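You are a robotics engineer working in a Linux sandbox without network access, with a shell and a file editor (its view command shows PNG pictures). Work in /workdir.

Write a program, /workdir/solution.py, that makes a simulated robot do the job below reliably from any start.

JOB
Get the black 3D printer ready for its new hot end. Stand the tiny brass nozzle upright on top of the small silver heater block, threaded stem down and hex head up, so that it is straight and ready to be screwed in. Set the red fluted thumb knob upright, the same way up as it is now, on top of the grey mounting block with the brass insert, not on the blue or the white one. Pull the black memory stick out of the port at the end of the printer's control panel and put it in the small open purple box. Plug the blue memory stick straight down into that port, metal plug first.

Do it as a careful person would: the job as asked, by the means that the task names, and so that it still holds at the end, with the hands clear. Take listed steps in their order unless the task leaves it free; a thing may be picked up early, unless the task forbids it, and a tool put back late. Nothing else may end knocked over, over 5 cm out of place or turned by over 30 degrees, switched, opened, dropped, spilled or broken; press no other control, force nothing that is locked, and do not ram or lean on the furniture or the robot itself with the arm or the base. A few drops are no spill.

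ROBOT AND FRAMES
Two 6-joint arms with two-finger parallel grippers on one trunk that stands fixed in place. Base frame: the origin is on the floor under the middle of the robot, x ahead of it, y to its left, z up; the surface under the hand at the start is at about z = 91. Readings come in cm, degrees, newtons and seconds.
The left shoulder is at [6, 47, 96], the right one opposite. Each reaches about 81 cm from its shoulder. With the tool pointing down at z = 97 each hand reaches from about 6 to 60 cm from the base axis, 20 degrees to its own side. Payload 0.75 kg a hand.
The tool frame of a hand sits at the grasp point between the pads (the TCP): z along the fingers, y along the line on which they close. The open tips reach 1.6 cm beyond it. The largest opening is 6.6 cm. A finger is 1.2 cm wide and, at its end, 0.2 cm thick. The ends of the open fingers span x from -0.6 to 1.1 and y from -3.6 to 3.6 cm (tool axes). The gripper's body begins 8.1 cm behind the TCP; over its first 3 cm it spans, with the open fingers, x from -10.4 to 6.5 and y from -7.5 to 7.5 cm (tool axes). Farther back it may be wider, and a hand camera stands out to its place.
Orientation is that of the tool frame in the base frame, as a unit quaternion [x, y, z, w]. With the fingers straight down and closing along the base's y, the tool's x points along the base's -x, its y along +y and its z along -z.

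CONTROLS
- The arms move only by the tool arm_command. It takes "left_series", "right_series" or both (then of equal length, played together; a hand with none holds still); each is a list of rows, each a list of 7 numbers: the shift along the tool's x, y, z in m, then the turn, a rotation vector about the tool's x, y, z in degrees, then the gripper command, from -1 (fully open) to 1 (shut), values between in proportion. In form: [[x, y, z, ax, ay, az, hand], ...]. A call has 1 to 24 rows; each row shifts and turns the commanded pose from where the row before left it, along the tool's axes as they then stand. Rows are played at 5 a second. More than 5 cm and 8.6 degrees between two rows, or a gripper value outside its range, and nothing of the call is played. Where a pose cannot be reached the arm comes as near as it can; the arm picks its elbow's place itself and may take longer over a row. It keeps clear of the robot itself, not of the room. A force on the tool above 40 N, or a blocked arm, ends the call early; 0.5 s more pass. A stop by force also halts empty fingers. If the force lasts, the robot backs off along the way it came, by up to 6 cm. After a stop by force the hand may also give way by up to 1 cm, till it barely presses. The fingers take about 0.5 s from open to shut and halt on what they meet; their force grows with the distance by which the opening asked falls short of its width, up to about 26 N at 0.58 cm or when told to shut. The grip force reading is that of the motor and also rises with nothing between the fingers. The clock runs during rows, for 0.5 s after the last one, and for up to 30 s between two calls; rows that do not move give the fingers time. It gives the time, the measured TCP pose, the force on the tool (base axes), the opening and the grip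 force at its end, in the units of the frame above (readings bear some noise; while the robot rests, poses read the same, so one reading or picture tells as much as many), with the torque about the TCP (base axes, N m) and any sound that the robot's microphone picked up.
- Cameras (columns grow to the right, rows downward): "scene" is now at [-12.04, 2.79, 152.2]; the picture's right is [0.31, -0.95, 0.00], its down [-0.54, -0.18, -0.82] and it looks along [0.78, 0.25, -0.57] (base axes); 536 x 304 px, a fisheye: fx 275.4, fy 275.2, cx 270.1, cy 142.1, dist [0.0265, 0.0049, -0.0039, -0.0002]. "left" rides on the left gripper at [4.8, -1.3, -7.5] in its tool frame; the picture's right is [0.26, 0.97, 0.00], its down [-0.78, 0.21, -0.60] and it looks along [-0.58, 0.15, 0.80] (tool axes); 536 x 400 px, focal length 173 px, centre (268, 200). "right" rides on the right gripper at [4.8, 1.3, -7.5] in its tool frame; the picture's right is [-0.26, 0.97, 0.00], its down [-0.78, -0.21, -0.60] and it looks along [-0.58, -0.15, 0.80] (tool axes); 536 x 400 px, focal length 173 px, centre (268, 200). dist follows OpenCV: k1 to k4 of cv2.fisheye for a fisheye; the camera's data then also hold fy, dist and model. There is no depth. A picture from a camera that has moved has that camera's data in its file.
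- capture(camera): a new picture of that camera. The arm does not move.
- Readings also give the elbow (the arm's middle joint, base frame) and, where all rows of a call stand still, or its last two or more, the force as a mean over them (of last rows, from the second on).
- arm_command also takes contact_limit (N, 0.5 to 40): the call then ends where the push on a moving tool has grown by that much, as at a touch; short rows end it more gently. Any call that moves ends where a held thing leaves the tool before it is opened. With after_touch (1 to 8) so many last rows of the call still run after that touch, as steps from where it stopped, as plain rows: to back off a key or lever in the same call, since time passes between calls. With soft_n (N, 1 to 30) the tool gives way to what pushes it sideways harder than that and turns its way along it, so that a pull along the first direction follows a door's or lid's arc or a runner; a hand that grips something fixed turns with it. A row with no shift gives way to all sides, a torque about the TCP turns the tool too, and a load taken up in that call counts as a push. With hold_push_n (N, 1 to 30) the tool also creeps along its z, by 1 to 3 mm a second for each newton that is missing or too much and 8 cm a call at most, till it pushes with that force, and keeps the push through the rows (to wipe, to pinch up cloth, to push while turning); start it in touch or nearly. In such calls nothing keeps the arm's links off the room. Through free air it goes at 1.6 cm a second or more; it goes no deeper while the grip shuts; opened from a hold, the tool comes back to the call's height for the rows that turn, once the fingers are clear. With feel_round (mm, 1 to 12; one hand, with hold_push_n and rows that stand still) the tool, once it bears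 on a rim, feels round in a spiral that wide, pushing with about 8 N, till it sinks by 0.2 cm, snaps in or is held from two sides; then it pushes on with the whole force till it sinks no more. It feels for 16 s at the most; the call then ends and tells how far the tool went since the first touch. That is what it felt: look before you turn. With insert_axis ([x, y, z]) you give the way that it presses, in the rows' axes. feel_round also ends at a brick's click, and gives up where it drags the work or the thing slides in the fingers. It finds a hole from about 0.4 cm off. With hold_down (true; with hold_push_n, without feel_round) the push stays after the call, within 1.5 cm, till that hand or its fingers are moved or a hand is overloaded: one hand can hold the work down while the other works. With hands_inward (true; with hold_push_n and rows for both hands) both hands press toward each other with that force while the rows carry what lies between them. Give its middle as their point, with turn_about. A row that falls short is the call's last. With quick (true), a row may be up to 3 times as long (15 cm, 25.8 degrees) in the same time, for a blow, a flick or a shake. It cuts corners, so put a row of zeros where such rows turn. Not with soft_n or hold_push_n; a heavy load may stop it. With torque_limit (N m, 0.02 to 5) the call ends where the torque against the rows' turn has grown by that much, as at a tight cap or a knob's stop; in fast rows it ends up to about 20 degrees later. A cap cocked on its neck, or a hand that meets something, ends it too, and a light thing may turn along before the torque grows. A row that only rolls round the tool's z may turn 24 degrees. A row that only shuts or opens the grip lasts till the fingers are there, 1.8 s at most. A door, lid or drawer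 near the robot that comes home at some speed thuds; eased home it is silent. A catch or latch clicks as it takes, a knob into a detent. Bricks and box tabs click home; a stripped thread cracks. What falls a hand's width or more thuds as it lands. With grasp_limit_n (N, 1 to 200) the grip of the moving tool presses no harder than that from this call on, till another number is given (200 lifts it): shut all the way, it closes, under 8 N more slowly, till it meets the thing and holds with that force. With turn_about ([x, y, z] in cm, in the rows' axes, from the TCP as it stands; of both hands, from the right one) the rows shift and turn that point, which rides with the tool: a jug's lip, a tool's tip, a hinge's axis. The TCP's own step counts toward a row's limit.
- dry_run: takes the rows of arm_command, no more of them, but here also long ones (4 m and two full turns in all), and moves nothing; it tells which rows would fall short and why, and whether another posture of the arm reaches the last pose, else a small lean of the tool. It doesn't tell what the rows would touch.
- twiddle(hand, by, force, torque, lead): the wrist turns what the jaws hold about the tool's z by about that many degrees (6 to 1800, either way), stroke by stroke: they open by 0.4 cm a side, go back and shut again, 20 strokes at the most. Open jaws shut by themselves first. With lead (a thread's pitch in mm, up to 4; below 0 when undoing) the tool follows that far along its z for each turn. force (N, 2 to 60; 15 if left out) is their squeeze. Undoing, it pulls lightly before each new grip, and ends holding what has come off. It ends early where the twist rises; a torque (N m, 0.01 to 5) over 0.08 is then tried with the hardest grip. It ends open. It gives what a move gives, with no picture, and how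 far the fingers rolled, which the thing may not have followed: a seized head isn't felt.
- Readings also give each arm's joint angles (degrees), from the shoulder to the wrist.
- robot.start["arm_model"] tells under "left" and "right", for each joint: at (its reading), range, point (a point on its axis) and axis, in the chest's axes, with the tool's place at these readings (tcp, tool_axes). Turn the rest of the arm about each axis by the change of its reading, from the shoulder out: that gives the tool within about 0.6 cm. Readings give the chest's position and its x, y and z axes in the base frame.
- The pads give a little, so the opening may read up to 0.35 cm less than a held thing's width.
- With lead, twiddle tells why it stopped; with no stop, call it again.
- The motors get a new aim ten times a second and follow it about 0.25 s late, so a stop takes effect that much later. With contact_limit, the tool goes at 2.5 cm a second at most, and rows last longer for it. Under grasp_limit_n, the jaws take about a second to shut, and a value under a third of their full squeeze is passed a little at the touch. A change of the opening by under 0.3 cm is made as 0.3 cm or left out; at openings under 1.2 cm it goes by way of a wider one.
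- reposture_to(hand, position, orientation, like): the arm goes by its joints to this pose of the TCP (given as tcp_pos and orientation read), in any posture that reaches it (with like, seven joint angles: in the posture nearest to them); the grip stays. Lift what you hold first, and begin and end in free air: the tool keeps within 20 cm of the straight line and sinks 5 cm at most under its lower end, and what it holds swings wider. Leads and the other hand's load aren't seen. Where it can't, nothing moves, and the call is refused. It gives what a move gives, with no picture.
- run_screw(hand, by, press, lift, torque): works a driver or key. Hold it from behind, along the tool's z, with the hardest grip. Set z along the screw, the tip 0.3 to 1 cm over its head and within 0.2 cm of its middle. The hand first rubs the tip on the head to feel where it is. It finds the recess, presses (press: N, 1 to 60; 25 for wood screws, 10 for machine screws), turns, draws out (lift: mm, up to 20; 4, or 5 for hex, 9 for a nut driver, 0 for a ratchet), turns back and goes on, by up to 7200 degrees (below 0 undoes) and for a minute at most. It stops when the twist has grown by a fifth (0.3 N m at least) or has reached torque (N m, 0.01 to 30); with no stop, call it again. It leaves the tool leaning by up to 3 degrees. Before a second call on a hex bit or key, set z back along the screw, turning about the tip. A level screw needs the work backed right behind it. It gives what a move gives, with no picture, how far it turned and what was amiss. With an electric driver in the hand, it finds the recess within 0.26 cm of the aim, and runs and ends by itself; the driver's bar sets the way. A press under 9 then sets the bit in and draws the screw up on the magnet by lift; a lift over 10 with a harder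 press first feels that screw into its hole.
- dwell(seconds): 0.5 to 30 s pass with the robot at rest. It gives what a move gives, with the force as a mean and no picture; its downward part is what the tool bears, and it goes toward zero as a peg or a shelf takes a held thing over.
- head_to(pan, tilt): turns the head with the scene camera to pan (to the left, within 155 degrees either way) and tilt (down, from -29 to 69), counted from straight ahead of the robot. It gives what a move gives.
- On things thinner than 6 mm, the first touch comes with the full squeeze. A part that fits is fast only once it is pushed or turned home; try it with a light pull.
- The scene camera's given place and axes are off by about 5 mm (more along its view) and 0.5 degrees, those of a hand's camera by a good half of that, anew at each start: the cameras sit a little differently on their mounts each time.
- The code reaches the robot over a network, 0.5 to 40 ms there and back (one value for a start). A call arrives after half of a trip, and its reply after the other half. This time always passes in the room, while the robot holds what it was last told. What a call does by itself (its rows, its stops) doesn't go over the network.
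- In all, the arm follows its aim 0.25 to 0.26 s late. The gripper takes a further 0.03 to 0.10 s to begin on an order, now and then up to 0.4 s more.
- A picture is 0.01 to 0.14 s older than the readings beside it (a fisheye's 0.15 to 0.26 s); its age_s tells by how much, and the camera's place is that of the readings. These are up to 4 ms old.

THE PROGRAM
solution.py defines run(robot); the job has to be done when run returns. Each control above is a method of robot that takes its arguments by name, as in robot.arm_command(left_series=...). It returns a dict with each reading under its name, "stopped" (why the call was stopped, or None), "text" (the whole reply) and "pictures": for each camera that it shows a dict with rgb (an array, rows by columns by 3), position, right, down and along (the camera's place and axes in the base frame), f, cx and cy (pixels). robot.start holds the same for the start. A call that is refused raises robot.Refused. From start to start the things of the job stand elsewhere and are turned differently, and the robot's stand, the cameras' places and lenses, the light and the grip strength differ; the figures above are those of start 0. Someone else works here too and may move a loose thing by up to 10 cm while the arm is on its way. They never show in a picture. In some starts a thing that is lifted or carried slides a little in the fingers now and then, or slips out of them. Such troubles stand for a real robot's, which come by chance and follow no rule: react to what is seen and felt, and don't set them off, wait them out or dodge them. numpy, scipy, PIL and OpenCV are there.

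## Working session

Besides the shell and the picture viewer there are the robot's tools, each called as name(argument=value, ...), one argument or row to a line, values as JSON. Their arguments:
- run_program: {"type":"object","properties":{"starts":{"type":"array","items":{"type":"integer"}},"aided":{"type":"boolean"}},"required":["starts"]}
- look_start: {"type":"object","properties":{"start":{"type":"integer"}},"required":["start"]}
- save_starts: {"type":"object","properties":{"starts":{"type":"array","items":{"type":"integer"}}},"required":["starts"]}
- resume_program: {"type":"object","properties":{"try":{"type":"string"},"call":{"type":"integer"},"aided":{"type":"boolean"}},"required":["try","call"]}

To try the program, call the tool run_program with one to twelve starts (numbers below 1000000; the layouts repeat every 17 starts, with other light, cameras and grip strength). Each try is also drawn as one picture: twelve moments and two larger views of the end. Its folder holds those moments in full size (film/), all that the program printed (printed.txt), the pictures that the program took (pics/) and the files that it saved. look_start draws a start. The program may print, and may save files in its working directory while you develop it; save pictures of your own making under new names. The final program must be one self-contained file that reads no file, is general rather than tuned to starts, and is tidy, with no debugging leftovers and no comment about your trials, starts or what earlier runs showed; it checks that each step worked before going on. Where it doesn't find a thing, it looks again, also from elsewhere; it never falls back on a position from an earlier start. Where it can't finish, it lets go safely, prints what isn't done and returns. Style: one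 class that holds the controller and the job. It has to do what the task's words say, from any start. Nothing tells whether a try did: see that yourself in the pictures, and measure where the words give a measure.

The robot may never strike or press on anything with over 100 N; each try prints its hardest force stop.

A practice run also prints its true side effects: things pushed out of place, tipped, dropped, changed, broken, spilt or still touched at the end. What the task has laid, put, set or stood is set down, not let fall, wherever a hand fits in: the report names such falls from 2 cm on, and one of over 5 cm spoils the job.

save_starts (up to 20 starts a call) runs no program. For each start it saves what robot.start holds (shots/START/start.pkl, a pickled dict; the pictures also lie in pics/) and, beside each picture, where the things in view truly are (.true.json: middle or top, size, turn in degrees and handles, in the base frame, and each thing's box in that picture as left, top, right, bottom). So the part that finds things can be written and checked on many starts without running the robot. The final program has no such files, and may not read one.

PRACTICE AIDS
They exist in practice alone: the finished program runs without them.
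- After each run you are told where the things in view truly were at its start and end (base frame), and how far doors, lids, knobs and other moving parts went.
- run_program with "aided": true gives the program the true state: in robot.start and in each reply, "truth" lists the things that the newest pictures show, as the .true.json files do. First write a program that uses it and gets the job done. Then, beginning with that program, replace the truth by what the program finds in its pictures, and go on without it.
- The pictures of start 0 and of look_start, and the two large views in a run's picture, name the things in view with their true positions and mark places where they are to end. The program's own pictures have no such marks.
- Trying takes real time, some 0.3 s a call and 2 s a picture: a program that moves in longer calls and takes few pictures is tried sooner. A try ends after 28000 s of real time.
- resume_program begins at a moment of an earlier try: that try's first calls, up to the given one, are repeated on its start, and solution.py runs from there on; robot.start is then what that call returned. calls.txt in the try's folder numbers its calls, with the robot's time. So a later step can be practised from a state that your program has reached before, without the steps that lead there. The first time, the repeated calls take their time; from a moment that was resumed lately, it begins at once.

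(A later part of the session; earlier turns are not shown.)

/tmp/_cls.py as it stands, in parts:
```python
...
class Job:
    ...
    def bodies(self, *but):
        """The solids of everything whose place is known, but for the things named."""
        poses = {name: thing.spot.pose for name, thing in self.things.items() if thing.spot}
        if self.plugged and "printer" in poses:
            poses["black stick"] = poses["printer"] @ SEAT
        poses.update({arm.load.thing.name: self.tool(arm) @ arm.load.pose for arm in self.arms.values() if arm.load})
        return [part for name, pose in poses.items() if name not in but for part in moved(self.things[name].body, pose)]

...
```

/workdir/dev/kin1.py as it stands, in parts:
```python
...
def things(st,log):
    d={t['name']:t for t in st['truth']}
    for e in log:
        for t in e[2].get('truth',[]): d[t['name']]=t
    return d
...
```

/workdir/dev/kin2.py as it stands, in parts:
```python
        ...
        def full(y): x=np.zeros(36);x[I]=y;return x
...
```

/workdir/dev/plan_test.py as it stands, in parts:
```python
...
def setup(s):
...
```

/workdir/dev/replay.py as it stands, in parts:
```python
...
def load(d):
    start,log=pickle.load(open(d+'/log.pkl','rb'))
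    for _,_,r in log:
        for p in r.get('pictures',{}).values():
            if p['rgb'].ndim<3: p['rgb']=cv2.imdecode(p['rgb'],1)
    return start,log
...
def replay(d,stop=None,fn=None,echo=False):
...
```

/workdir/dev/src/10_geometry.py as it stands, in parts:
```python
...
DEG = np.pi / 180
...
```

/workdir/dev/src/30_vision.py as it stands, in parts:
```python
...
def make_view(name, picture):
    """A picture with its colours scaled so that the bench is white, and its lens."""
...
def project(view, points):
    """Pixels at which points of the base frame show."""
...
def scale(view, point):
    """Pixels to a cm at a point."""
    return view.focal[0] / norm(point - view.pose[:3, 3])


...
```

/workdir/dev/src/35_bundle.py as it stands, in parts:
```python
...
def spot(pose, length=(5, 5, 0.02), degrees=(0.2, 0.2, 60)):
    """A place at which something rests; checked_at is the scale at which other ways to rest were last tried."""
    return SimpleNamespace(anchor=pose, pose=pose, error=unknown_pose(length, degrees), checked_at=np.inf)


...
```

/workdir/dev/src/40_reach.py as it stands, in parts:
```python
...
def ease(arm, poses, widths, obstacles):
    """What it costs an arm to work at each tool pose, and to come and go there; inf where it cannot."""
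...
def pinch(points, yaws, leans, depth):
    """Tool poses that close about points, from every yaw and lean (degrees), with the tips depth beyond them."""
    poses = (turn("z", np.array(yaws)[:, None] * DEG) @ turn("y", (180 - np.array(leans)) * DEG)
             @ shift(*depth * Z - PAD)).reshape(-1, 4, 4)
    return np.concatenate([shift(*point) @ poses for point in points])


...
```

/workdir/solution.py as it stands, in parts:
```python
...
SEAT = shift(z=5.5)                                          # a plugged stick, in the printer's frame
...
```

```bash
cd /workdir && cat dev/src/00_head.py dev/src/30_vision* dev/src/35_bundle*; cat dev/sub.py dev/replay.py dev/mont.py
```

```text
"""Ready the 3D printer for its new hot end.

Lengths are in cm and angles in radians. A pose is a 4 x 4 matrix in the base frame.
"""
import functools
import itertools
from types import SimpleNamespace

import cv2
import numpy as np
from scipy.spatial import ConvexHull
from scipy.spatial.transform import Rotation

# ---------------------------------------------------------------- vision

SURE = 0.74  # the merit from which a thing counts as found


def make_view(name, picture):
    """A picture with its colours scaled so that the bench is white, and its lens."""
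    image = picture["rgb"].astype(np.float32)
    smooth = cv2.blur(image, (5, 5))
    upper = smooth[:len(smooth) * 2 // 3].reshape(-1, 3)
    level = upper.min(1)
    bench = upper[(level >= 0.8 * np.percentile(level, 97)) & (level >= 0.6 * upper.max(1))]
    white = np.median(bench, 0) if len(bench) else np.full(3, 200.0)
    axes = Rotation.from_matrix(np.transpose([picture[key] for key in ("right", "down", "along")]))
    return SimpleNamespace(
        camera=name, image=image / white.astype(np.float32), size=np.array(image.shape[1::-1]),
        read=frame(axes.as_matrix(), picture["position"]), sightings=[],
        focal=np.array([picture["f"], picture.get("fy", picture["f"])]),
        centre=np.array([picture["cx"], picture["cy"]]) - 0.5,
        fisheye=np.array(picture["dist"]) if picture.get("model") == "fisheye" else None)


def project(view, points):
    """Pixels at which points of the base frame show."""
    points = (points - view.pose[:3, 3]) @ view.pose[:3, :3]
    flat = points[..., :2] / np.maximum(points[..., 2:], 0.05)
    if view.fisheye is not None:
        radius = np.maximum(norm(flat), 1e-9)
        angle = np.arctan(radius)
        flat = flat * (angle * np.polyval([*view.fisheye[::-1], 1], angle ** 2) / radius)[..., None]
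    return flat * view.focal + view.centre


def sight_line(view, pixels):
    """Unit directions in which pixels look."""
    flat = (np.asarray(pixels, float) - view.centre) / view.focal
    if view.fisheye is not None:
        angle = radius = np.maximum(norm(flat), 1e-9)
        for _ in range(5):
            angle = radius / np.polyval([*view.fisheye[::-1], 1], angle ** 2)
        flat = flat * (np.tan(np.minimum(angle, 1.5)) / radius)[..., None]
    return unit(np.concatenate([flat, np.ones_like(flat[..., :1])], -1)) @ view.pose[:3, :3].T


def on_level(view, pixels, height):
    """Where the sight lines of pixels come down to a height."""
    rays, eye = sight_line(view, pixels), view.pose[:3, 3]
    return eye + rays * (height - eye[2]) / np.minimum(rays[..., 2:], -1e-3)


def in_sight(view, points, screens=()):
    """Which points lie inside the picture and behind none of the screens."""
    pixels = project(view, points)
    inside = ((pixels >= 3) & (pixels <= view.size - 4)).all(-1)
    return inside & ~hidden(screens, view.pose[:3, 3], points) if len(points) else inside


def sample(image, pixels):
    grid = np.asarray(pixels, np.float32).reshape(-1, pixels.shape[-2], 2)
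    values = cv2.remap(image, grid, None, cv2.INTER_LINEAR, borderMode=cv2.BORDER_REPLICATE)
    return values.reshape(pixels.shape[:-1] + image.shape[2:])


def likeness(colours, paint):
    """Which colours lie within a paint's range."""
    hue, saturation, value = np.moveaxis(cv2.cvtColor(colours, cv2.COLOR_RGB2HSV), -1, 0)
    hues, saturations, values = (np.transpose(paint[key]) for key in ("hue", "saturation", "value"))
    return ((np.abs((hue - hues[0] + 180) % 360 - 180) <= hues[1]) & (value >= values[0]) & (value <= values[1])
            & (saturation >= saturations[0]) & (saturation <= saturations[1]))


def outline(view, shape, pose, screens=(), spacing=1.5):
    """Points along the visible edges of a shape at a pose, and the share of it that is in sight.

    Each has its place on the shape, its pixel, the outward normal there, the pixel of its
    part's middle and that part's paint.
    """
    eye, found = apply(invert(pose), view.pose[:3, 3]), []
    for part in shape:
        if part.paint is None:
            continue
        facing = (part.planes @ np.r_[eye, 1] > 0)[part.faces]
        shown = facing[:, 0] != facing[:, 1]
        if not PAINTS[part.paint]["signed"]:
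            shown |= facing.all(1) & (np.prod(part.planes[part.faces, :3], 1).sum(1) < 0.5) & (len(part.planes) == 6)
        ends = part.points[part.ends[shown]]
        tips = project(view, apply(pose, ends))
        run = tips[:, 1] - tips[:, 0]
        counts = np.diff(np.round(np.r_[0, np.cumsum(np.minimum(norm(run) / spacing, 25))])).astype(int)
        edge = np.repeat(np.arange(len(ends)), counts)
        share = (np.arange(len(edge)) - (np.cumsum(counts) - counts)[edge] + 0.5) / counts[edge]
        points = ends[edge, 0] + share[:, None] * (ends[edge, 1] - ends[edge, 0])
        pixels, middle = project(view, apply(pose, points)), project(view, apply(pose, part.middle))
        normals = unit(run[edge, ::-1] * (1, -1))
        normals *= np.sign((normals * (pixels - middle)).sum(1, keepdims=True))
        keep = np.ones(len(points), bool)
        for other in shape:
            if other is not part and len(points):
                entry = crossing(other, eye, points, 0.01)
                merges = other.paint == part.paint and PAINTS[part.paint]["signed"]
                keep &= entry == np.inf if merges else entry > 1 - 0.1 / norm(eye - part.middle)
        shared = {key: np.repeat([value], keep.sum(), 0) for key, value in {**PAINTS[part.paint], "middle": middle}.items()}
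        found.append(dict(points=points[keep], pixels=pixels[keep], normals=normals[keep], **shared))
    edges = SimpleNamespace(**{key: np.concatenate([part[key] for part in found]) for key in found[0]})
    visible = in_sight(view, apply(pose, edges.points), screens)
    return select(edges, visible), visible.sum() / max(len(visible), 1)


def select(edges, keep):
    return SimpleNamespace(**{name: values[keep] for name, values in vars(edges).items()})


def trace(view, edges, reach):
    """How far outward each edge point shows in the picture (px), and how strongly."""
    steps = np.arange(-reach - 1, reach + 1.01, 0.5)
    colours = sample(view.image, edges.pixels[:, None] + steps[:, None] * edges.normals[:, None])
    profile = np.einsum("nsc,nc->ns", colours, edges.mix)
    slope = (profile[:, :-3] - profile[:, 3:]) / 1.5
    slope = np.where(edges.signed[:, None], slope, np.abs(slope))
    steps = (steps[:-3] + steps[3:]) / 2
    best = (slope * np.exp(-0.5 * (steps / reach) ** 2)).argmax(1)
    rows = np.arange(len(best))
    for _ in range(2):
        best = np.clip(best, 1, len(steps) - 2)
        best += (slope[rows, best + 1] > slope[rows, best]).astype(int) - (slope[rows, best - 1] > slope[rows, best])
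    best = np.clip(best, 1, len(steps) - 2)
    before, peak, after = (slope[rows, best + k] for k in (-1, 0, 1))
    vertex = 0.5 * (after - before) / np.maximum(2 * peak - before - after, 1e-6)
    return steps[best] + 0.5 * np.clip(vertex, -1, 1), np.where(np.abs(vertex) <= 1, peak, 0)


def misfit(view, edges, pose, tolerance):
    """Weighted misses of traced edge points, and their rates for a twist of the shape."""
    points = apply(pose, edges.points)
    pixels = project(view, points + 1e-3 * np.eye(4, 3, -1)[:, None])
    miss = ((edges.pixels - pixels[0]) * edges.normals).sum(1)
    pull = ((pixels[1:] - pixels[0]) * edges.normals).sum(2).T / 1e-3
    rows = np.c_[pull, np.cross(points, pull), miss]
    weight = edges.weight / (1 + (miss / tolerance) ** 2)
    rows -= 0.7 * np.outer(edges.signed, (weight * edges.signed) @ rows) / ((weight @ edges.signed) + 1e-9)
    rows *= np.sqrt(weight)[:, None]
    return rows[:, :6], rows[:, 6]


def fit(view, shape, pose, spread, screens=(), reaches=(2.5, 2, 1.5)):
    """Lay a shape's outline on the picture's edges; spread is the doubt in pose (a covariance)."""
    prior, step = np.linalg.inv(spread), np.zeros(6)
    for reach in reaches:
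        edges, visible = outline(view, shape, nudge(pose, step), screens)
        if len(edges.points) < 6:
            return None
        offset, strength = trace(view, edges, reach)
        edges.pixels += (offset + edges.inset)[:, None] * edges.normals
        edges.weight = np.clip(strength / 0.06 - 0.4, 0, 1) * min(1, 40 / len(offset)) / 0.5 ** 2
        for _ in range(2):
            rates, miss = misfit(view, edges, nudge(pose, step), reach / 3)
            rates = rates @ adjoint(shift(*pose[:3, 3] + step[:3]))
            step += np.linalg.solve(rates.T @ rates + prior, rates.T @ miss - prior @ step)
    pose = nudge(pose, step)
    miss = ((edges.pixels - project(view, apply(pose, edges.points))) * edges.normals).sum(1)
    support = np.mean(np.clip(strength / 0.06 - 0.4, 0, 1) * np.exp(-0.5 * (miss / 0.8) ** 2))
    inside = likeness(sample(view.image, (0.7 * edges.pixels + 0.3 * edges.middle)[None]), vars(edges))[0]
    around = likeness(1.2 * sample(view.image, (edges.pixels + 3 * edges.normals)[None]), vars(edges))[0]
    score = support * inside.mean() * (1 - 0.7 * np.mean(around & edges.signed))
    return SimpleNamespace(pose=pose, edges=edges, visible=visible, support=support, score=score,
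                           strain=step @ prior @ step, spread=np.linalg.inv(rates.T @ rates + prior))


def slide(view, edges, radius):
    """The shift (px) within a radius at which an outline lies best on edges, and how well."""
    edges = select(edges, slice(None, None, 1 + len(edges.points) // 50))
    steps = np.arange(-int(radius), int(radius) + 1.0)
    shifts = np.stack(np.meshgrid(steps, steps), -1).reshape(-1, 2)
    shifts = shifts[norm(shifts) <= radius]
    pixels = edges.pixels + shifts[:, None]
    change = sample(view.image, pixels - edges.normals) - sample(view.image, pixels + edges.normals)
    slope = (change * edges.mix).sum(2) / 2
    slope = np.where(edges.signed, slope, np.abs(slope))
    score = (slope / (np.abs(slope) + 0.08)).mean(1)
    return shifts[score.argmax()], score.max()


def doubt(length, degrees):
    """Covariance of a pose from its deviations along and about the base's axes."""
    return np.diag(np.r_[np.broadcast_to(length, 3), np.broadcast_to(degrees, 3) * DEG] ** 2)


def scale(view, point):
    """Pixels to a cm at a point."""
    return view.focal[0] / norm(point - view.pose[:3, 3])


def blobs(view, thing, grid, allowed, count=5):
    """Points of a grid on the bench at which a patch of a thing's colour and size shows."""
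    paint = PAINTS["orange" if thing.name == "printer" else thing.shape[0].paint]
    points = grid + apply(thing.rests[0][0], thing.centre)[2] * Z
    pixels = project(view, points)
    colours = sample(cv2.GaussianBlur(view.image, (0, 0), 0.5), pixels)
    plan = (likeness(colours, paint) & ((pixels >= 0) & (pixels < view.size)).all(-1)).astype(np.float32)
    cells = thing.reach / norm(grid[0, 1] - grid[0, 0])
    around = plan
    if not paint["signed"]:
        grey = np.clip(colours.mean(2) * 200, 0, 255).astype(np.uint8)
        ground = cv2.medianBlur(grey, int(5 * cells) | 1)
        around = np.clip(cv2.absdiff(grey, ground) / 16, 0, 1)
        plan = around * plan * (ground > 145) * np.where(grey > ground, 0.4, 1)
    response = cv2.GaussianBlur(plan, (0, 0), 0.6 * cells) - cv2.GaussianBlur(around, (0, 0), 1.5 * cells)
    peaks = (response == cv2.dilate(response, np.ones((int(3 * cells) | 1,) * 2))) & (response > 0.07) & allowed
    return points[peaks][np.argsort(-response[peaks])[:count]]


def bare_bench(view, grid):
    """Which points of a grid show plain bench, with nothing else near them."""
    pixels = project(view, grid)
    colours = sample(view.image, pixels)
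    grey = cv2.GaussianBlur(colours.mean(2), (0, 0), 1)
    plain = (likeness(colours, PAINTS["bench"]) & (np.abs(grey - cv2.GaussianBlur(grey, (0, 0), 4)) < 0.035)
             & ((pixels >= 0) & (pixels < view.size)).all(-1) & (scale(view, grid) > 3))
    return cv2.erode(plain.astype(np.uint8), np.ones((9, 9))) > 0


def match(view, thing, point, ground, screens):
    """The best fit of a thing that rests at the height of ground and shows about at a point.

    Unless it has tumbled, its usual way of resting is favoured.
    """
    pixel, fits = project(view, point), []
    loose = doubt((0.5, 0.5, 0.015 * norm(point - view.pose[:3, 3])), (2, 2, 8))
    for poses in thing.rests:
        height, ranked = ground + apply(poses[0], thing.centre)[2], []
        for pose in poses:
            start = shift(*on_level(view, pixel, height)[:2], ground) @ pose
            edges, visible = outline(view, thing.shape, start, screens)
            if visible > 0.5 and len(edges.points) >= 6:
                step, score = slide(view, edges, min(1.5 + 0.45 * thing.reach * scale(view, point), 10))
                ranked.append((score, shift(*on_level(view, pixel + step, height)[:2], ground) @ pose))
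        for _, pose in sorted(ranked, key=lambda entry: -entry[0])[:3]:
            found = fit(view, thing.shape, pose, loose, screens)
            if found:
                place = on_level(view, project(view, apply(found.pose, thing.centre)), height)
                found.rest = (shift(*place) @ turn("z", pose_error(pose, found.pose)[5])
                              @ shift(*-apply(pose, thing.centre)) @ pose)
                found.score *= 1 if thing.tumbled or poses is thing.rests[0] else 0.78
                fits.append(found)
    return max(fits, key=lambda found: found.score, default=None)


def merit(view, thing, found):
    """How far a fit can be trusted: the more, the nearer and the less hidden the thing."""
    return found.score * min(1, scale(view, found.pose[:3, 3]) / 8, 0.2 + found.visible) ** 0.4
# ---------------------------------------------------------------- calibration
# The motors' readings are some degrees off. The errors of the arms and cameras and the
# places of the things are therefore estimated together, from all outlines seen so far.


def unknown(*sigma):
    """Numbers to be estimated, expected to be zero within sigma."""
    return SimpleNamespace(value=np.zeros(len(sigma)), sigma=np.array(sigma, float))


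def unknown_pose(length, degrees):
    return unknown(*np.broadcast_to(length, 3), *np.broadcast_to(degrees, 3) * DEG)


def arm_errors():
    return SimpleNamespace(zero=unknown(*np.array((1, 1, 1, 1.5, 2.5, 3)) * DEG),
                           base=unknown_pose((0.4, 0.3, 0.2), 0.3), mount=unknown_pose((0.2, 0.2, 0.4), 0.35))


def true_base(arm):
    return shift(*arm.shoulder) @ from_twist(arm.errors.base.value) @ shift(*-arm.shoulder)


def true_frames(arm, joints):
    """Where the links and the tool truly are at these readings."""
    base = true_base(arm)
    return [base @ pose for pose in link_frames(arm, joints + arm.errors.zero.value)]


def readings_for(arm, pose):
    """The joint readings at which the tool truly has a pose (or a stack of them)."""
    return inverse(arm, invert(true_base(arm)) @ pose) - arm.errors.zero.value


def aim_view(view):
    """Set a view's pose by the present estimates, and list how each unknown moves it."""
    if view.arm is None:
        view.pose = view.read @ from_twist(view.mount.value) @ from_twist(view.slack.value)
        view.links = [(view.mount, adjoint(view.pose)), (view.slack, adjoint(view.pose))]
        return
    errors = view.arm.errors
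    frames = true_frames(view.arm, view.joints)
    view.tool = frames[-1] @ shift(z=-15) @ from_twist(view.slack.value) @ shift(z=15)
    view.pose = view.tool @ invert(forward(view.arm, view.joints)) @ view.read @ from_twist(view.mount.value)
    points, axes = joint_lines(frames)
    twists = np.hstack([np.cross(points, axes), axes]).T
    view.links = [(view.mount, adjoint(view.pose)), (view.slack, adjoint(view.tool @ shift(z=-15))),
                  (errors.zero, twists), (errors.base, adjoint(shift(*view.arm.shoulder)))]


def spot(pose, length=(5, 5, 0.02), degrees=(0.2, 0.2, 60)):
    """A place at which something rests; checked_at is the scale at which other ways to rest were last tried."""
    return SimpleNamespace(anchor=pose, pose=pose, error=unknown_pose(length, degrees), checked_at=np.inf)


def links_of(view, place):
    """How each unknown moves a place (or, with none, the fingers) as a view's camera sees it."""
    camera = [(item, -rate) for item, rate in view.links]
    return camera[:1] if place is None else camera + [(place.error, adjoint(shift(*place.pose[:3, 3])))]


def adjust(views, tolerance):
    """One Gauss-Newton step over all sightings. Returns the unknowns' columns and covariance."""
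    columns, items, terms = {}, [], []
    for view in views:
        for place, edges in view.sightings:
            links = links_of(view, place)
            for item, _ in links:
                if id(item) not in columns:
                    columns[id(item)] = 6 * len(items) + np.arange(6)
                    items.append(item)
            rates, miss = misfit(view, edges, view.tool if place is None else place.pose, tolerance)
            rates = rates @ np.hstack([rate for _, rate in links])
            terms.append((np.concatenate([columns[id(item)] for item, _ in links]), rates.T @ rates, rates.T @ miss))
    prior = np.ravel([item.sigma for item in items]) ** -2.0
    matrix, pull = np.diag(prior), -prior * np.ravel([item.value for item in items])
    for where, square, linear in terms:
        matrix[np.ix_(where, where)] += square
        pull[where] += linear
    covariance = np.linalg.inv(matrix)
    for item, step in zip(items, (covariance @ pull).reshape(-1, 6)):
        item.value += step
    for view in views:
        aim_view(view)
        for place, _ in view.sightings:
            if place is not None:
                place.pose = nudge(place.anchor, place.error.value)
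    return SimpleNamespace(columns=columns, covariance=covariance, items=items)


def expected_doubt(estimate, view, place):
    """Covariance of a place's pose relative to a view's camera, about the place's origin."""
    to_origin = adjoint(shift(*-place.pose[:3, 3]))
    links = [(item, to_origin @ rate) for item, rate in links_of(view, place)]
    total = sum(rate * item.sigma ** 2 @ rate.T for item, rate in links if id(item) not in estimate.columns)
    known = [(estimate.columns[id(item)], rate) for item, rate in links if id(item) in estimate.columns]
    if known:
        where, rates = (np.hstack(parts) for parts in zip(*known))
        total = total + rates @ estimate.covariance[np.ix_(where, where)] @ rates.T
    return total
import re
def sub(f,a,b,n=1):
    f='/workdir/dev/src/'+f+'.py' if '/' not in f else f
    t=open(f).read(); assert t.count(a)>=1,(f,a); open(f,'w').write(t.replace(a,b) if n==0 else t.replace(a,b,n))
def put(f,name,new):
    """replace the def `name` (function or method) by new text"""
    f='/workdir/dev/src/'+f+'.py'; t=open(f).read()
    m=re.search(r'^( *)def %s\(.*?(?=^\1(?:def |@|# -----)|\Z)'%name,t,re.S|re.M); assert m,name
    old=m.group(0); tail=old[len(old.rstrip('\n')):]
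    open(f,'w').write(t[:m.start()]+(new.strip('\n')+tail if new else '')+t[m.end():])
# exec(open('/workdir/dev/replay.py').read()); job = replay(rundir, stop_view=None)
exec(open('/workdir/dev/lib.py').read())
_cwd=os.getcwd(); os.makedirs('/tmp/rp',exist_ok=True); os.chdir('/tmp/rp')
exec(open('/workdir/dev/debug.py').read().replace('#HOOKS',open('/workdir/dev/hooks.py').read() if os.path.exists('/workdir/dev/hooks.py') else ''))
os.chdir(_cwd)
class Done(BaseException): pass
def load(d):
    start,log=pickle.load(open(d+'/log.pkl','rb'))
    for _,_,r in log:
        for p in r.get('pictures',{}).values():
            if p['rgb'].ndim<3: p['rgb']=cv2.imdecode(p['rgb'],1)
    return start,log
class Fake:
    class Refused(Exception): pass
    def __init__(s,d,stop=None):
        s.start,s.log=load(d); s.i=0; s.last=s.start; s.stop=stop; s.job=None
    def __getattr__(s,n):
        def f(**k):
            if s.i>=len(s.log) or (s.stop is not None and s.i>=s.stop): raise Done()
            if n=='capture':
                while s.log[s.i][0]!='capture':
                    s.last=s.log[s.i][2]; s.job.note(s.last); s.i+=1
                    if s.i>=len(s.log): raise Done()
                if s.log[s.i][1]!=k: print('replay diverged at',s.i); raise Done()
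            elif s.log[s.i][0]=='capture': return s.last
            r=s.log[s.i][2]; s.i+=1
            if n!='capture': s.last=r
            return r
        return f
IMG={}
def _keep(s,v,*a): IMG[id(v)]=v.image; v.call=len(LOG)
wrap('study',_keep)
def replay(d,stop=None,fn=None,echo=False):
    global TXT
    LOG.clear(); TRUTH.clear(); IMG.clear(); TXT=sys.stdout if echo else open('/tmp/rp/log.txt','w')
    fk=Fake(d,stop); job=Job(Spy(fk)); fk.job=job
    try: (fn or Job.run)(job)
    except Done: pass
    for v in job.views: v.image=IMG[id(v)]
    return job
import sys,cv2,numpy as np,glob,os
def mont(files,out,cols=2,scale=1.5,crop=None):
    ims=[]
    for f in files:
        a=cv2.imread(f) if isinstance(f,str) else f
        if crop: a=a[crop[1]:crop[3],crop[0]:crop[2]]
        a=cv2.resize(a,None,fx=scale,fy=scale,interpolation=cv2.INTER_CUBIC)
        if isinstance(f,str): cv2.putText(a,os.path.basename(f)[:-4],(3,14),0,0.5,(0,255,255),1)
        ims.append(a)
    H=max(a.shape[0] for a in ims);W=max(a.shape[1] for a in ims)
    ims=[cv2.copyMakeBorder(a,0,H-a.shape[0]+2,0,W-a.shape[1]+2,cv2.BORDER_CONSTANT) for a in ims]
    while len(ims)%cols: ims.append(ims[0]*0)
    cv2.imwrite(out,np.vstack([np.hstack(ims[i:i+cols]) for i in range(0,len(ims),cols)]))
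if __name__=='__main__':
    # dir cols scale crop|- ids...
    d,cols,scale,crop=sys.argv[1:5]
    fs=[]
    for i in sys.argv[5:]:
        fs+=sorted(glob.glob(f'{d}/pics/{i}*.png'))
    mont(fs,'/workdir/v/m.png',int(cols),float(scale),None if crop=='-' else [int(x) for x in crop.split(',')])
```

View /workdir/start0/pics/000_scene.png

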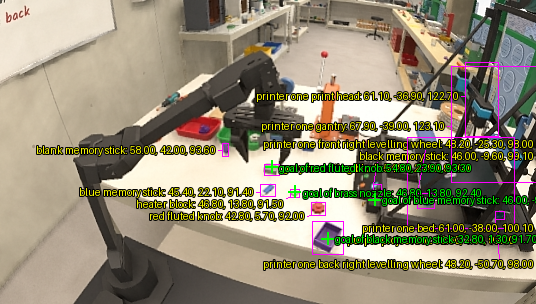

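```bash
cd /workdir && sed -i "s/^    pr=job.things\['printer'\]; pr.body=.*$//" dev/plan_test.py && cat > /tmp/t4.py <<'E'
__name__='x'; exec(open('/workdir/dev/plan_test.py').read())
for s in (0,5,9,10,11):
    job=setup(s); job.plugged=False; a=job.arms['right']; P=job.things['printer'].spot.pose
    print(s,P[:2,3],np.arctan2(P[1,0],P[0,0])/DEG)
    for yaw in (0,180):
        leans=np.arange(-48,49,6); G=pinch([(0,0,4.3)],[yaw],leans,0.9); T=P@SEAT@G
        print('  yaw',yaw,dict(zip(leans,ease(a,T,np.full(len(T),2.),job.bodies()).round(1))).items().__iter__().__class__ and [(int(l),float(c),'%.2f'%z) for l,c,z in zip(leans,ease(a,T,np.full(len(T),2.),job.bodies()).round(1),T[:,0,2]) if c<99])
E
python3 /tmp/t4.py; python3 - <<'E'
import json,glob
for t in json.load(open(glob.glob('/workdir/shots/0/**/*scene*.true.json',recursive=True)[0]))['things']:
    if 'stick' in t['name']: print(t)
E
ls runs; ls runs/008_start8/pics | head -50
```

```text
0 [46.  -9.6] 0.0
  yaw 0 [(18, 0.4, '0.31'), (24, 0.6, '0.41'), (30, 1.4, '0.50'), (36, 3.1, '0.59'), (48, 4.8, '0.74')]
  yaw 180 [(-42, 4.8, '0.67'), (-30, 2.9, '0.50'), (-24, 1.7, '0.41'), (-18, 1.3, '0.31'), (-12, 1.5, '0.21')]
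5 [ 51.  -34.6] 0.0
  yaw 0 [(-6, 0.1, '-0.10'), (0, 0.0, '0.00'), (6, 0.0, '0.10'), (12, 0.0, '0.21'), (18, 0.0, '0.31'), (24, 0.3, '0.41'), (30, 1.2, '0.50'), (36, 2.8, '0.59'), (48, 4.7, '0.74')]
  yaw 180 [(-42, 5.1, '0.67'), (-30, 3.3, '0.50'), (-24, 2.1, '0.41'), (-18, 1.6, '0.31'), (-12, 1.6, '0.21'), (-6, 1.6, '0.10'), (0, 1.6, '-0.00'), (6, 1.6, '-0.10')]
9 [ 51.  -14.6] 0.0
  yaw 0 [(24, 0.5, '0.41'), (30, 1.4, '0.50'), (36, 3.0, '0.59'), (48, 4.7, '0.74')]
  yaw 180 [(-42, 4.9, '0.67'), (-30, 3.0, '0.50'), (-24, 1.8, '0.41'), (-18, 1.4, '0.31'), (-12, 1.7, '0.21')]
10 [ 46.  -29.6] 0.0
  yaw 0 [(-12, 0.0, '-0.21'), (-6, 0.0, '-0.10'), (0, 0.0, '0.00'), (6, 0.0, '0.10'), (12, 0.0, '0.21'), (18, 0.1, '0.31'), (24, 0.4, '0.41'), (30, 1.3, '0.50'), (36, 3.0, '0.59'), (48, 4.7, '0.74')]
  yaw 180 [(-42, 4.9, '0.67'), (-30, 3.1, '0.50'), (-24, 1.9, '0.41'), (-18, 1.4, '0.31'), (-12, 1.4, '0.21'), (-6, 1.4, '0.10'), (0, 1.4, '-0.00'), (6, 1.5, '-0.10'), (12, 1.5, '-0.21')]
11 [ 51.  -24.6] 0.0
  yaw 0 [(6, 0.1, '0.10'), (12, 0.1, '0.21'), (18, 0.1, '0.31'), (24, 0.4, '0.41'), (30, 1.3, '0.50'), (36, 3.0, '0.59'), (48, 4.6, '0.74')]
  yaw 180 [(-42, 4.9, '0.67'), (-30, 3.1, '0.50'), (-24, 1.9, '0.41'), (-18, 1.4, '0.31'), (-12, 1.3, '0.21'), (-6, 1.4, '0.10'), (0, 1.6, '-0.00')]
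{'name': 'black memory stick', 'centre': [46.0, -9.6, 99.1], 'size': [1.8, 0.9, 5.2], 'yaw': -180.0, 'tilt': 0, 'foot_top_z': [96.5, 101.7], 'box': [373, 184, 381, 199]}
{'name': 'blue memory stick', 'centre': [45.4, 22.1, 91.4], 'size': [1.8, 0.9, 5.2], 'yaw': 70.0, 'tilt': 90, 'foot_top_z': [91.0, 91.9], 'box': [260, 184, 275, 196]}
{'name': 'printer one stick port', 'top': [46.0, -9.6, 96.5], 'size': [1.4, 0.7], 'yaw': 180.0}
{'name': 'blank memory stick', 'centre': [58.0, 42.0, 93.6], 'size': [1.8, 0.9, 5.2], 'yaw': 90.0, 'tilt': 0, 'foot_top_z': [91.0, 96.2], 'box': [222, 143, 228, 156]}
002_start0
003_start5
004_start0
004_start14
004_start7
005_start1
006_start0
006_start5
006_start9
007_start0
007_start8
008_start0
008_start8
000_left.json
000_left.png
000_right.json
000_right.png
000_scene.json
000_scene.png
005_scene.json
005_scene.png
008_right.json
008_right.png
010_right.json
010_right.png
016_left.json
016_left.png
018_left.json
018_left.png
021_left.json
021_left.png
025_left.json
025_left.png
027_left.json
027_left.png
034_left.json
034_left.png
037_left.json
037_left.png
049_left.json
049_left.png
053_left.json
053_left.png
055_left.json
055_left.png
063_left.json
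063_left.png
065_left.json
065_left.png
074_left.json
074_left.png
```

```bash
cd /workdir && cat > /tmp/t5.py <<'E'
__name__='x'; exec(open('/workdir/dev/replay.py').read())
import cv2
ims=[]
for d in ('runs/008_start8','runs/008_start0','runs/007_start0'):
    start,log=load(d)
    for n,k,r in log:
        for cam,p in r.get('pictures',{}).items():
            for t in r.get('truth',[]):
                if t['name'] in('blue memory stick','black memory stick') and n=='capture' and cam!='scene':
                    v=make_view(cam,p); v.pose=v.read; px=project(v,np.array(t['centre'])); sc=scale(v,np.array(t['centre']))
                    if (px>30).all() and (px<v.size-30).all(): ims.append((t['name'][:4],sc,p['rgb'][int(px[1])-30:int(px[1])+30,int(px[0])-30:int(px[0])+30,::-1]))
o=[]
for nm in ('blue','blac'):
    o+= [x[2] for x in sorted([i for i in ims if i[0]==nm],key=lambda i:-i[1])[:4]]
mont_=lambda l: np.hstack([cv2.resize(a,None,fx=4,fy=4,interpolation=cv2.INTER_CUBIC) for a in l])
cv2.imwrite('/workdir/v/m.png',np.vstack([mont_(o[:4]),mont_(o[4:8])]))
E
python3 /tmp/t5.py
```

```text
(no output)
```

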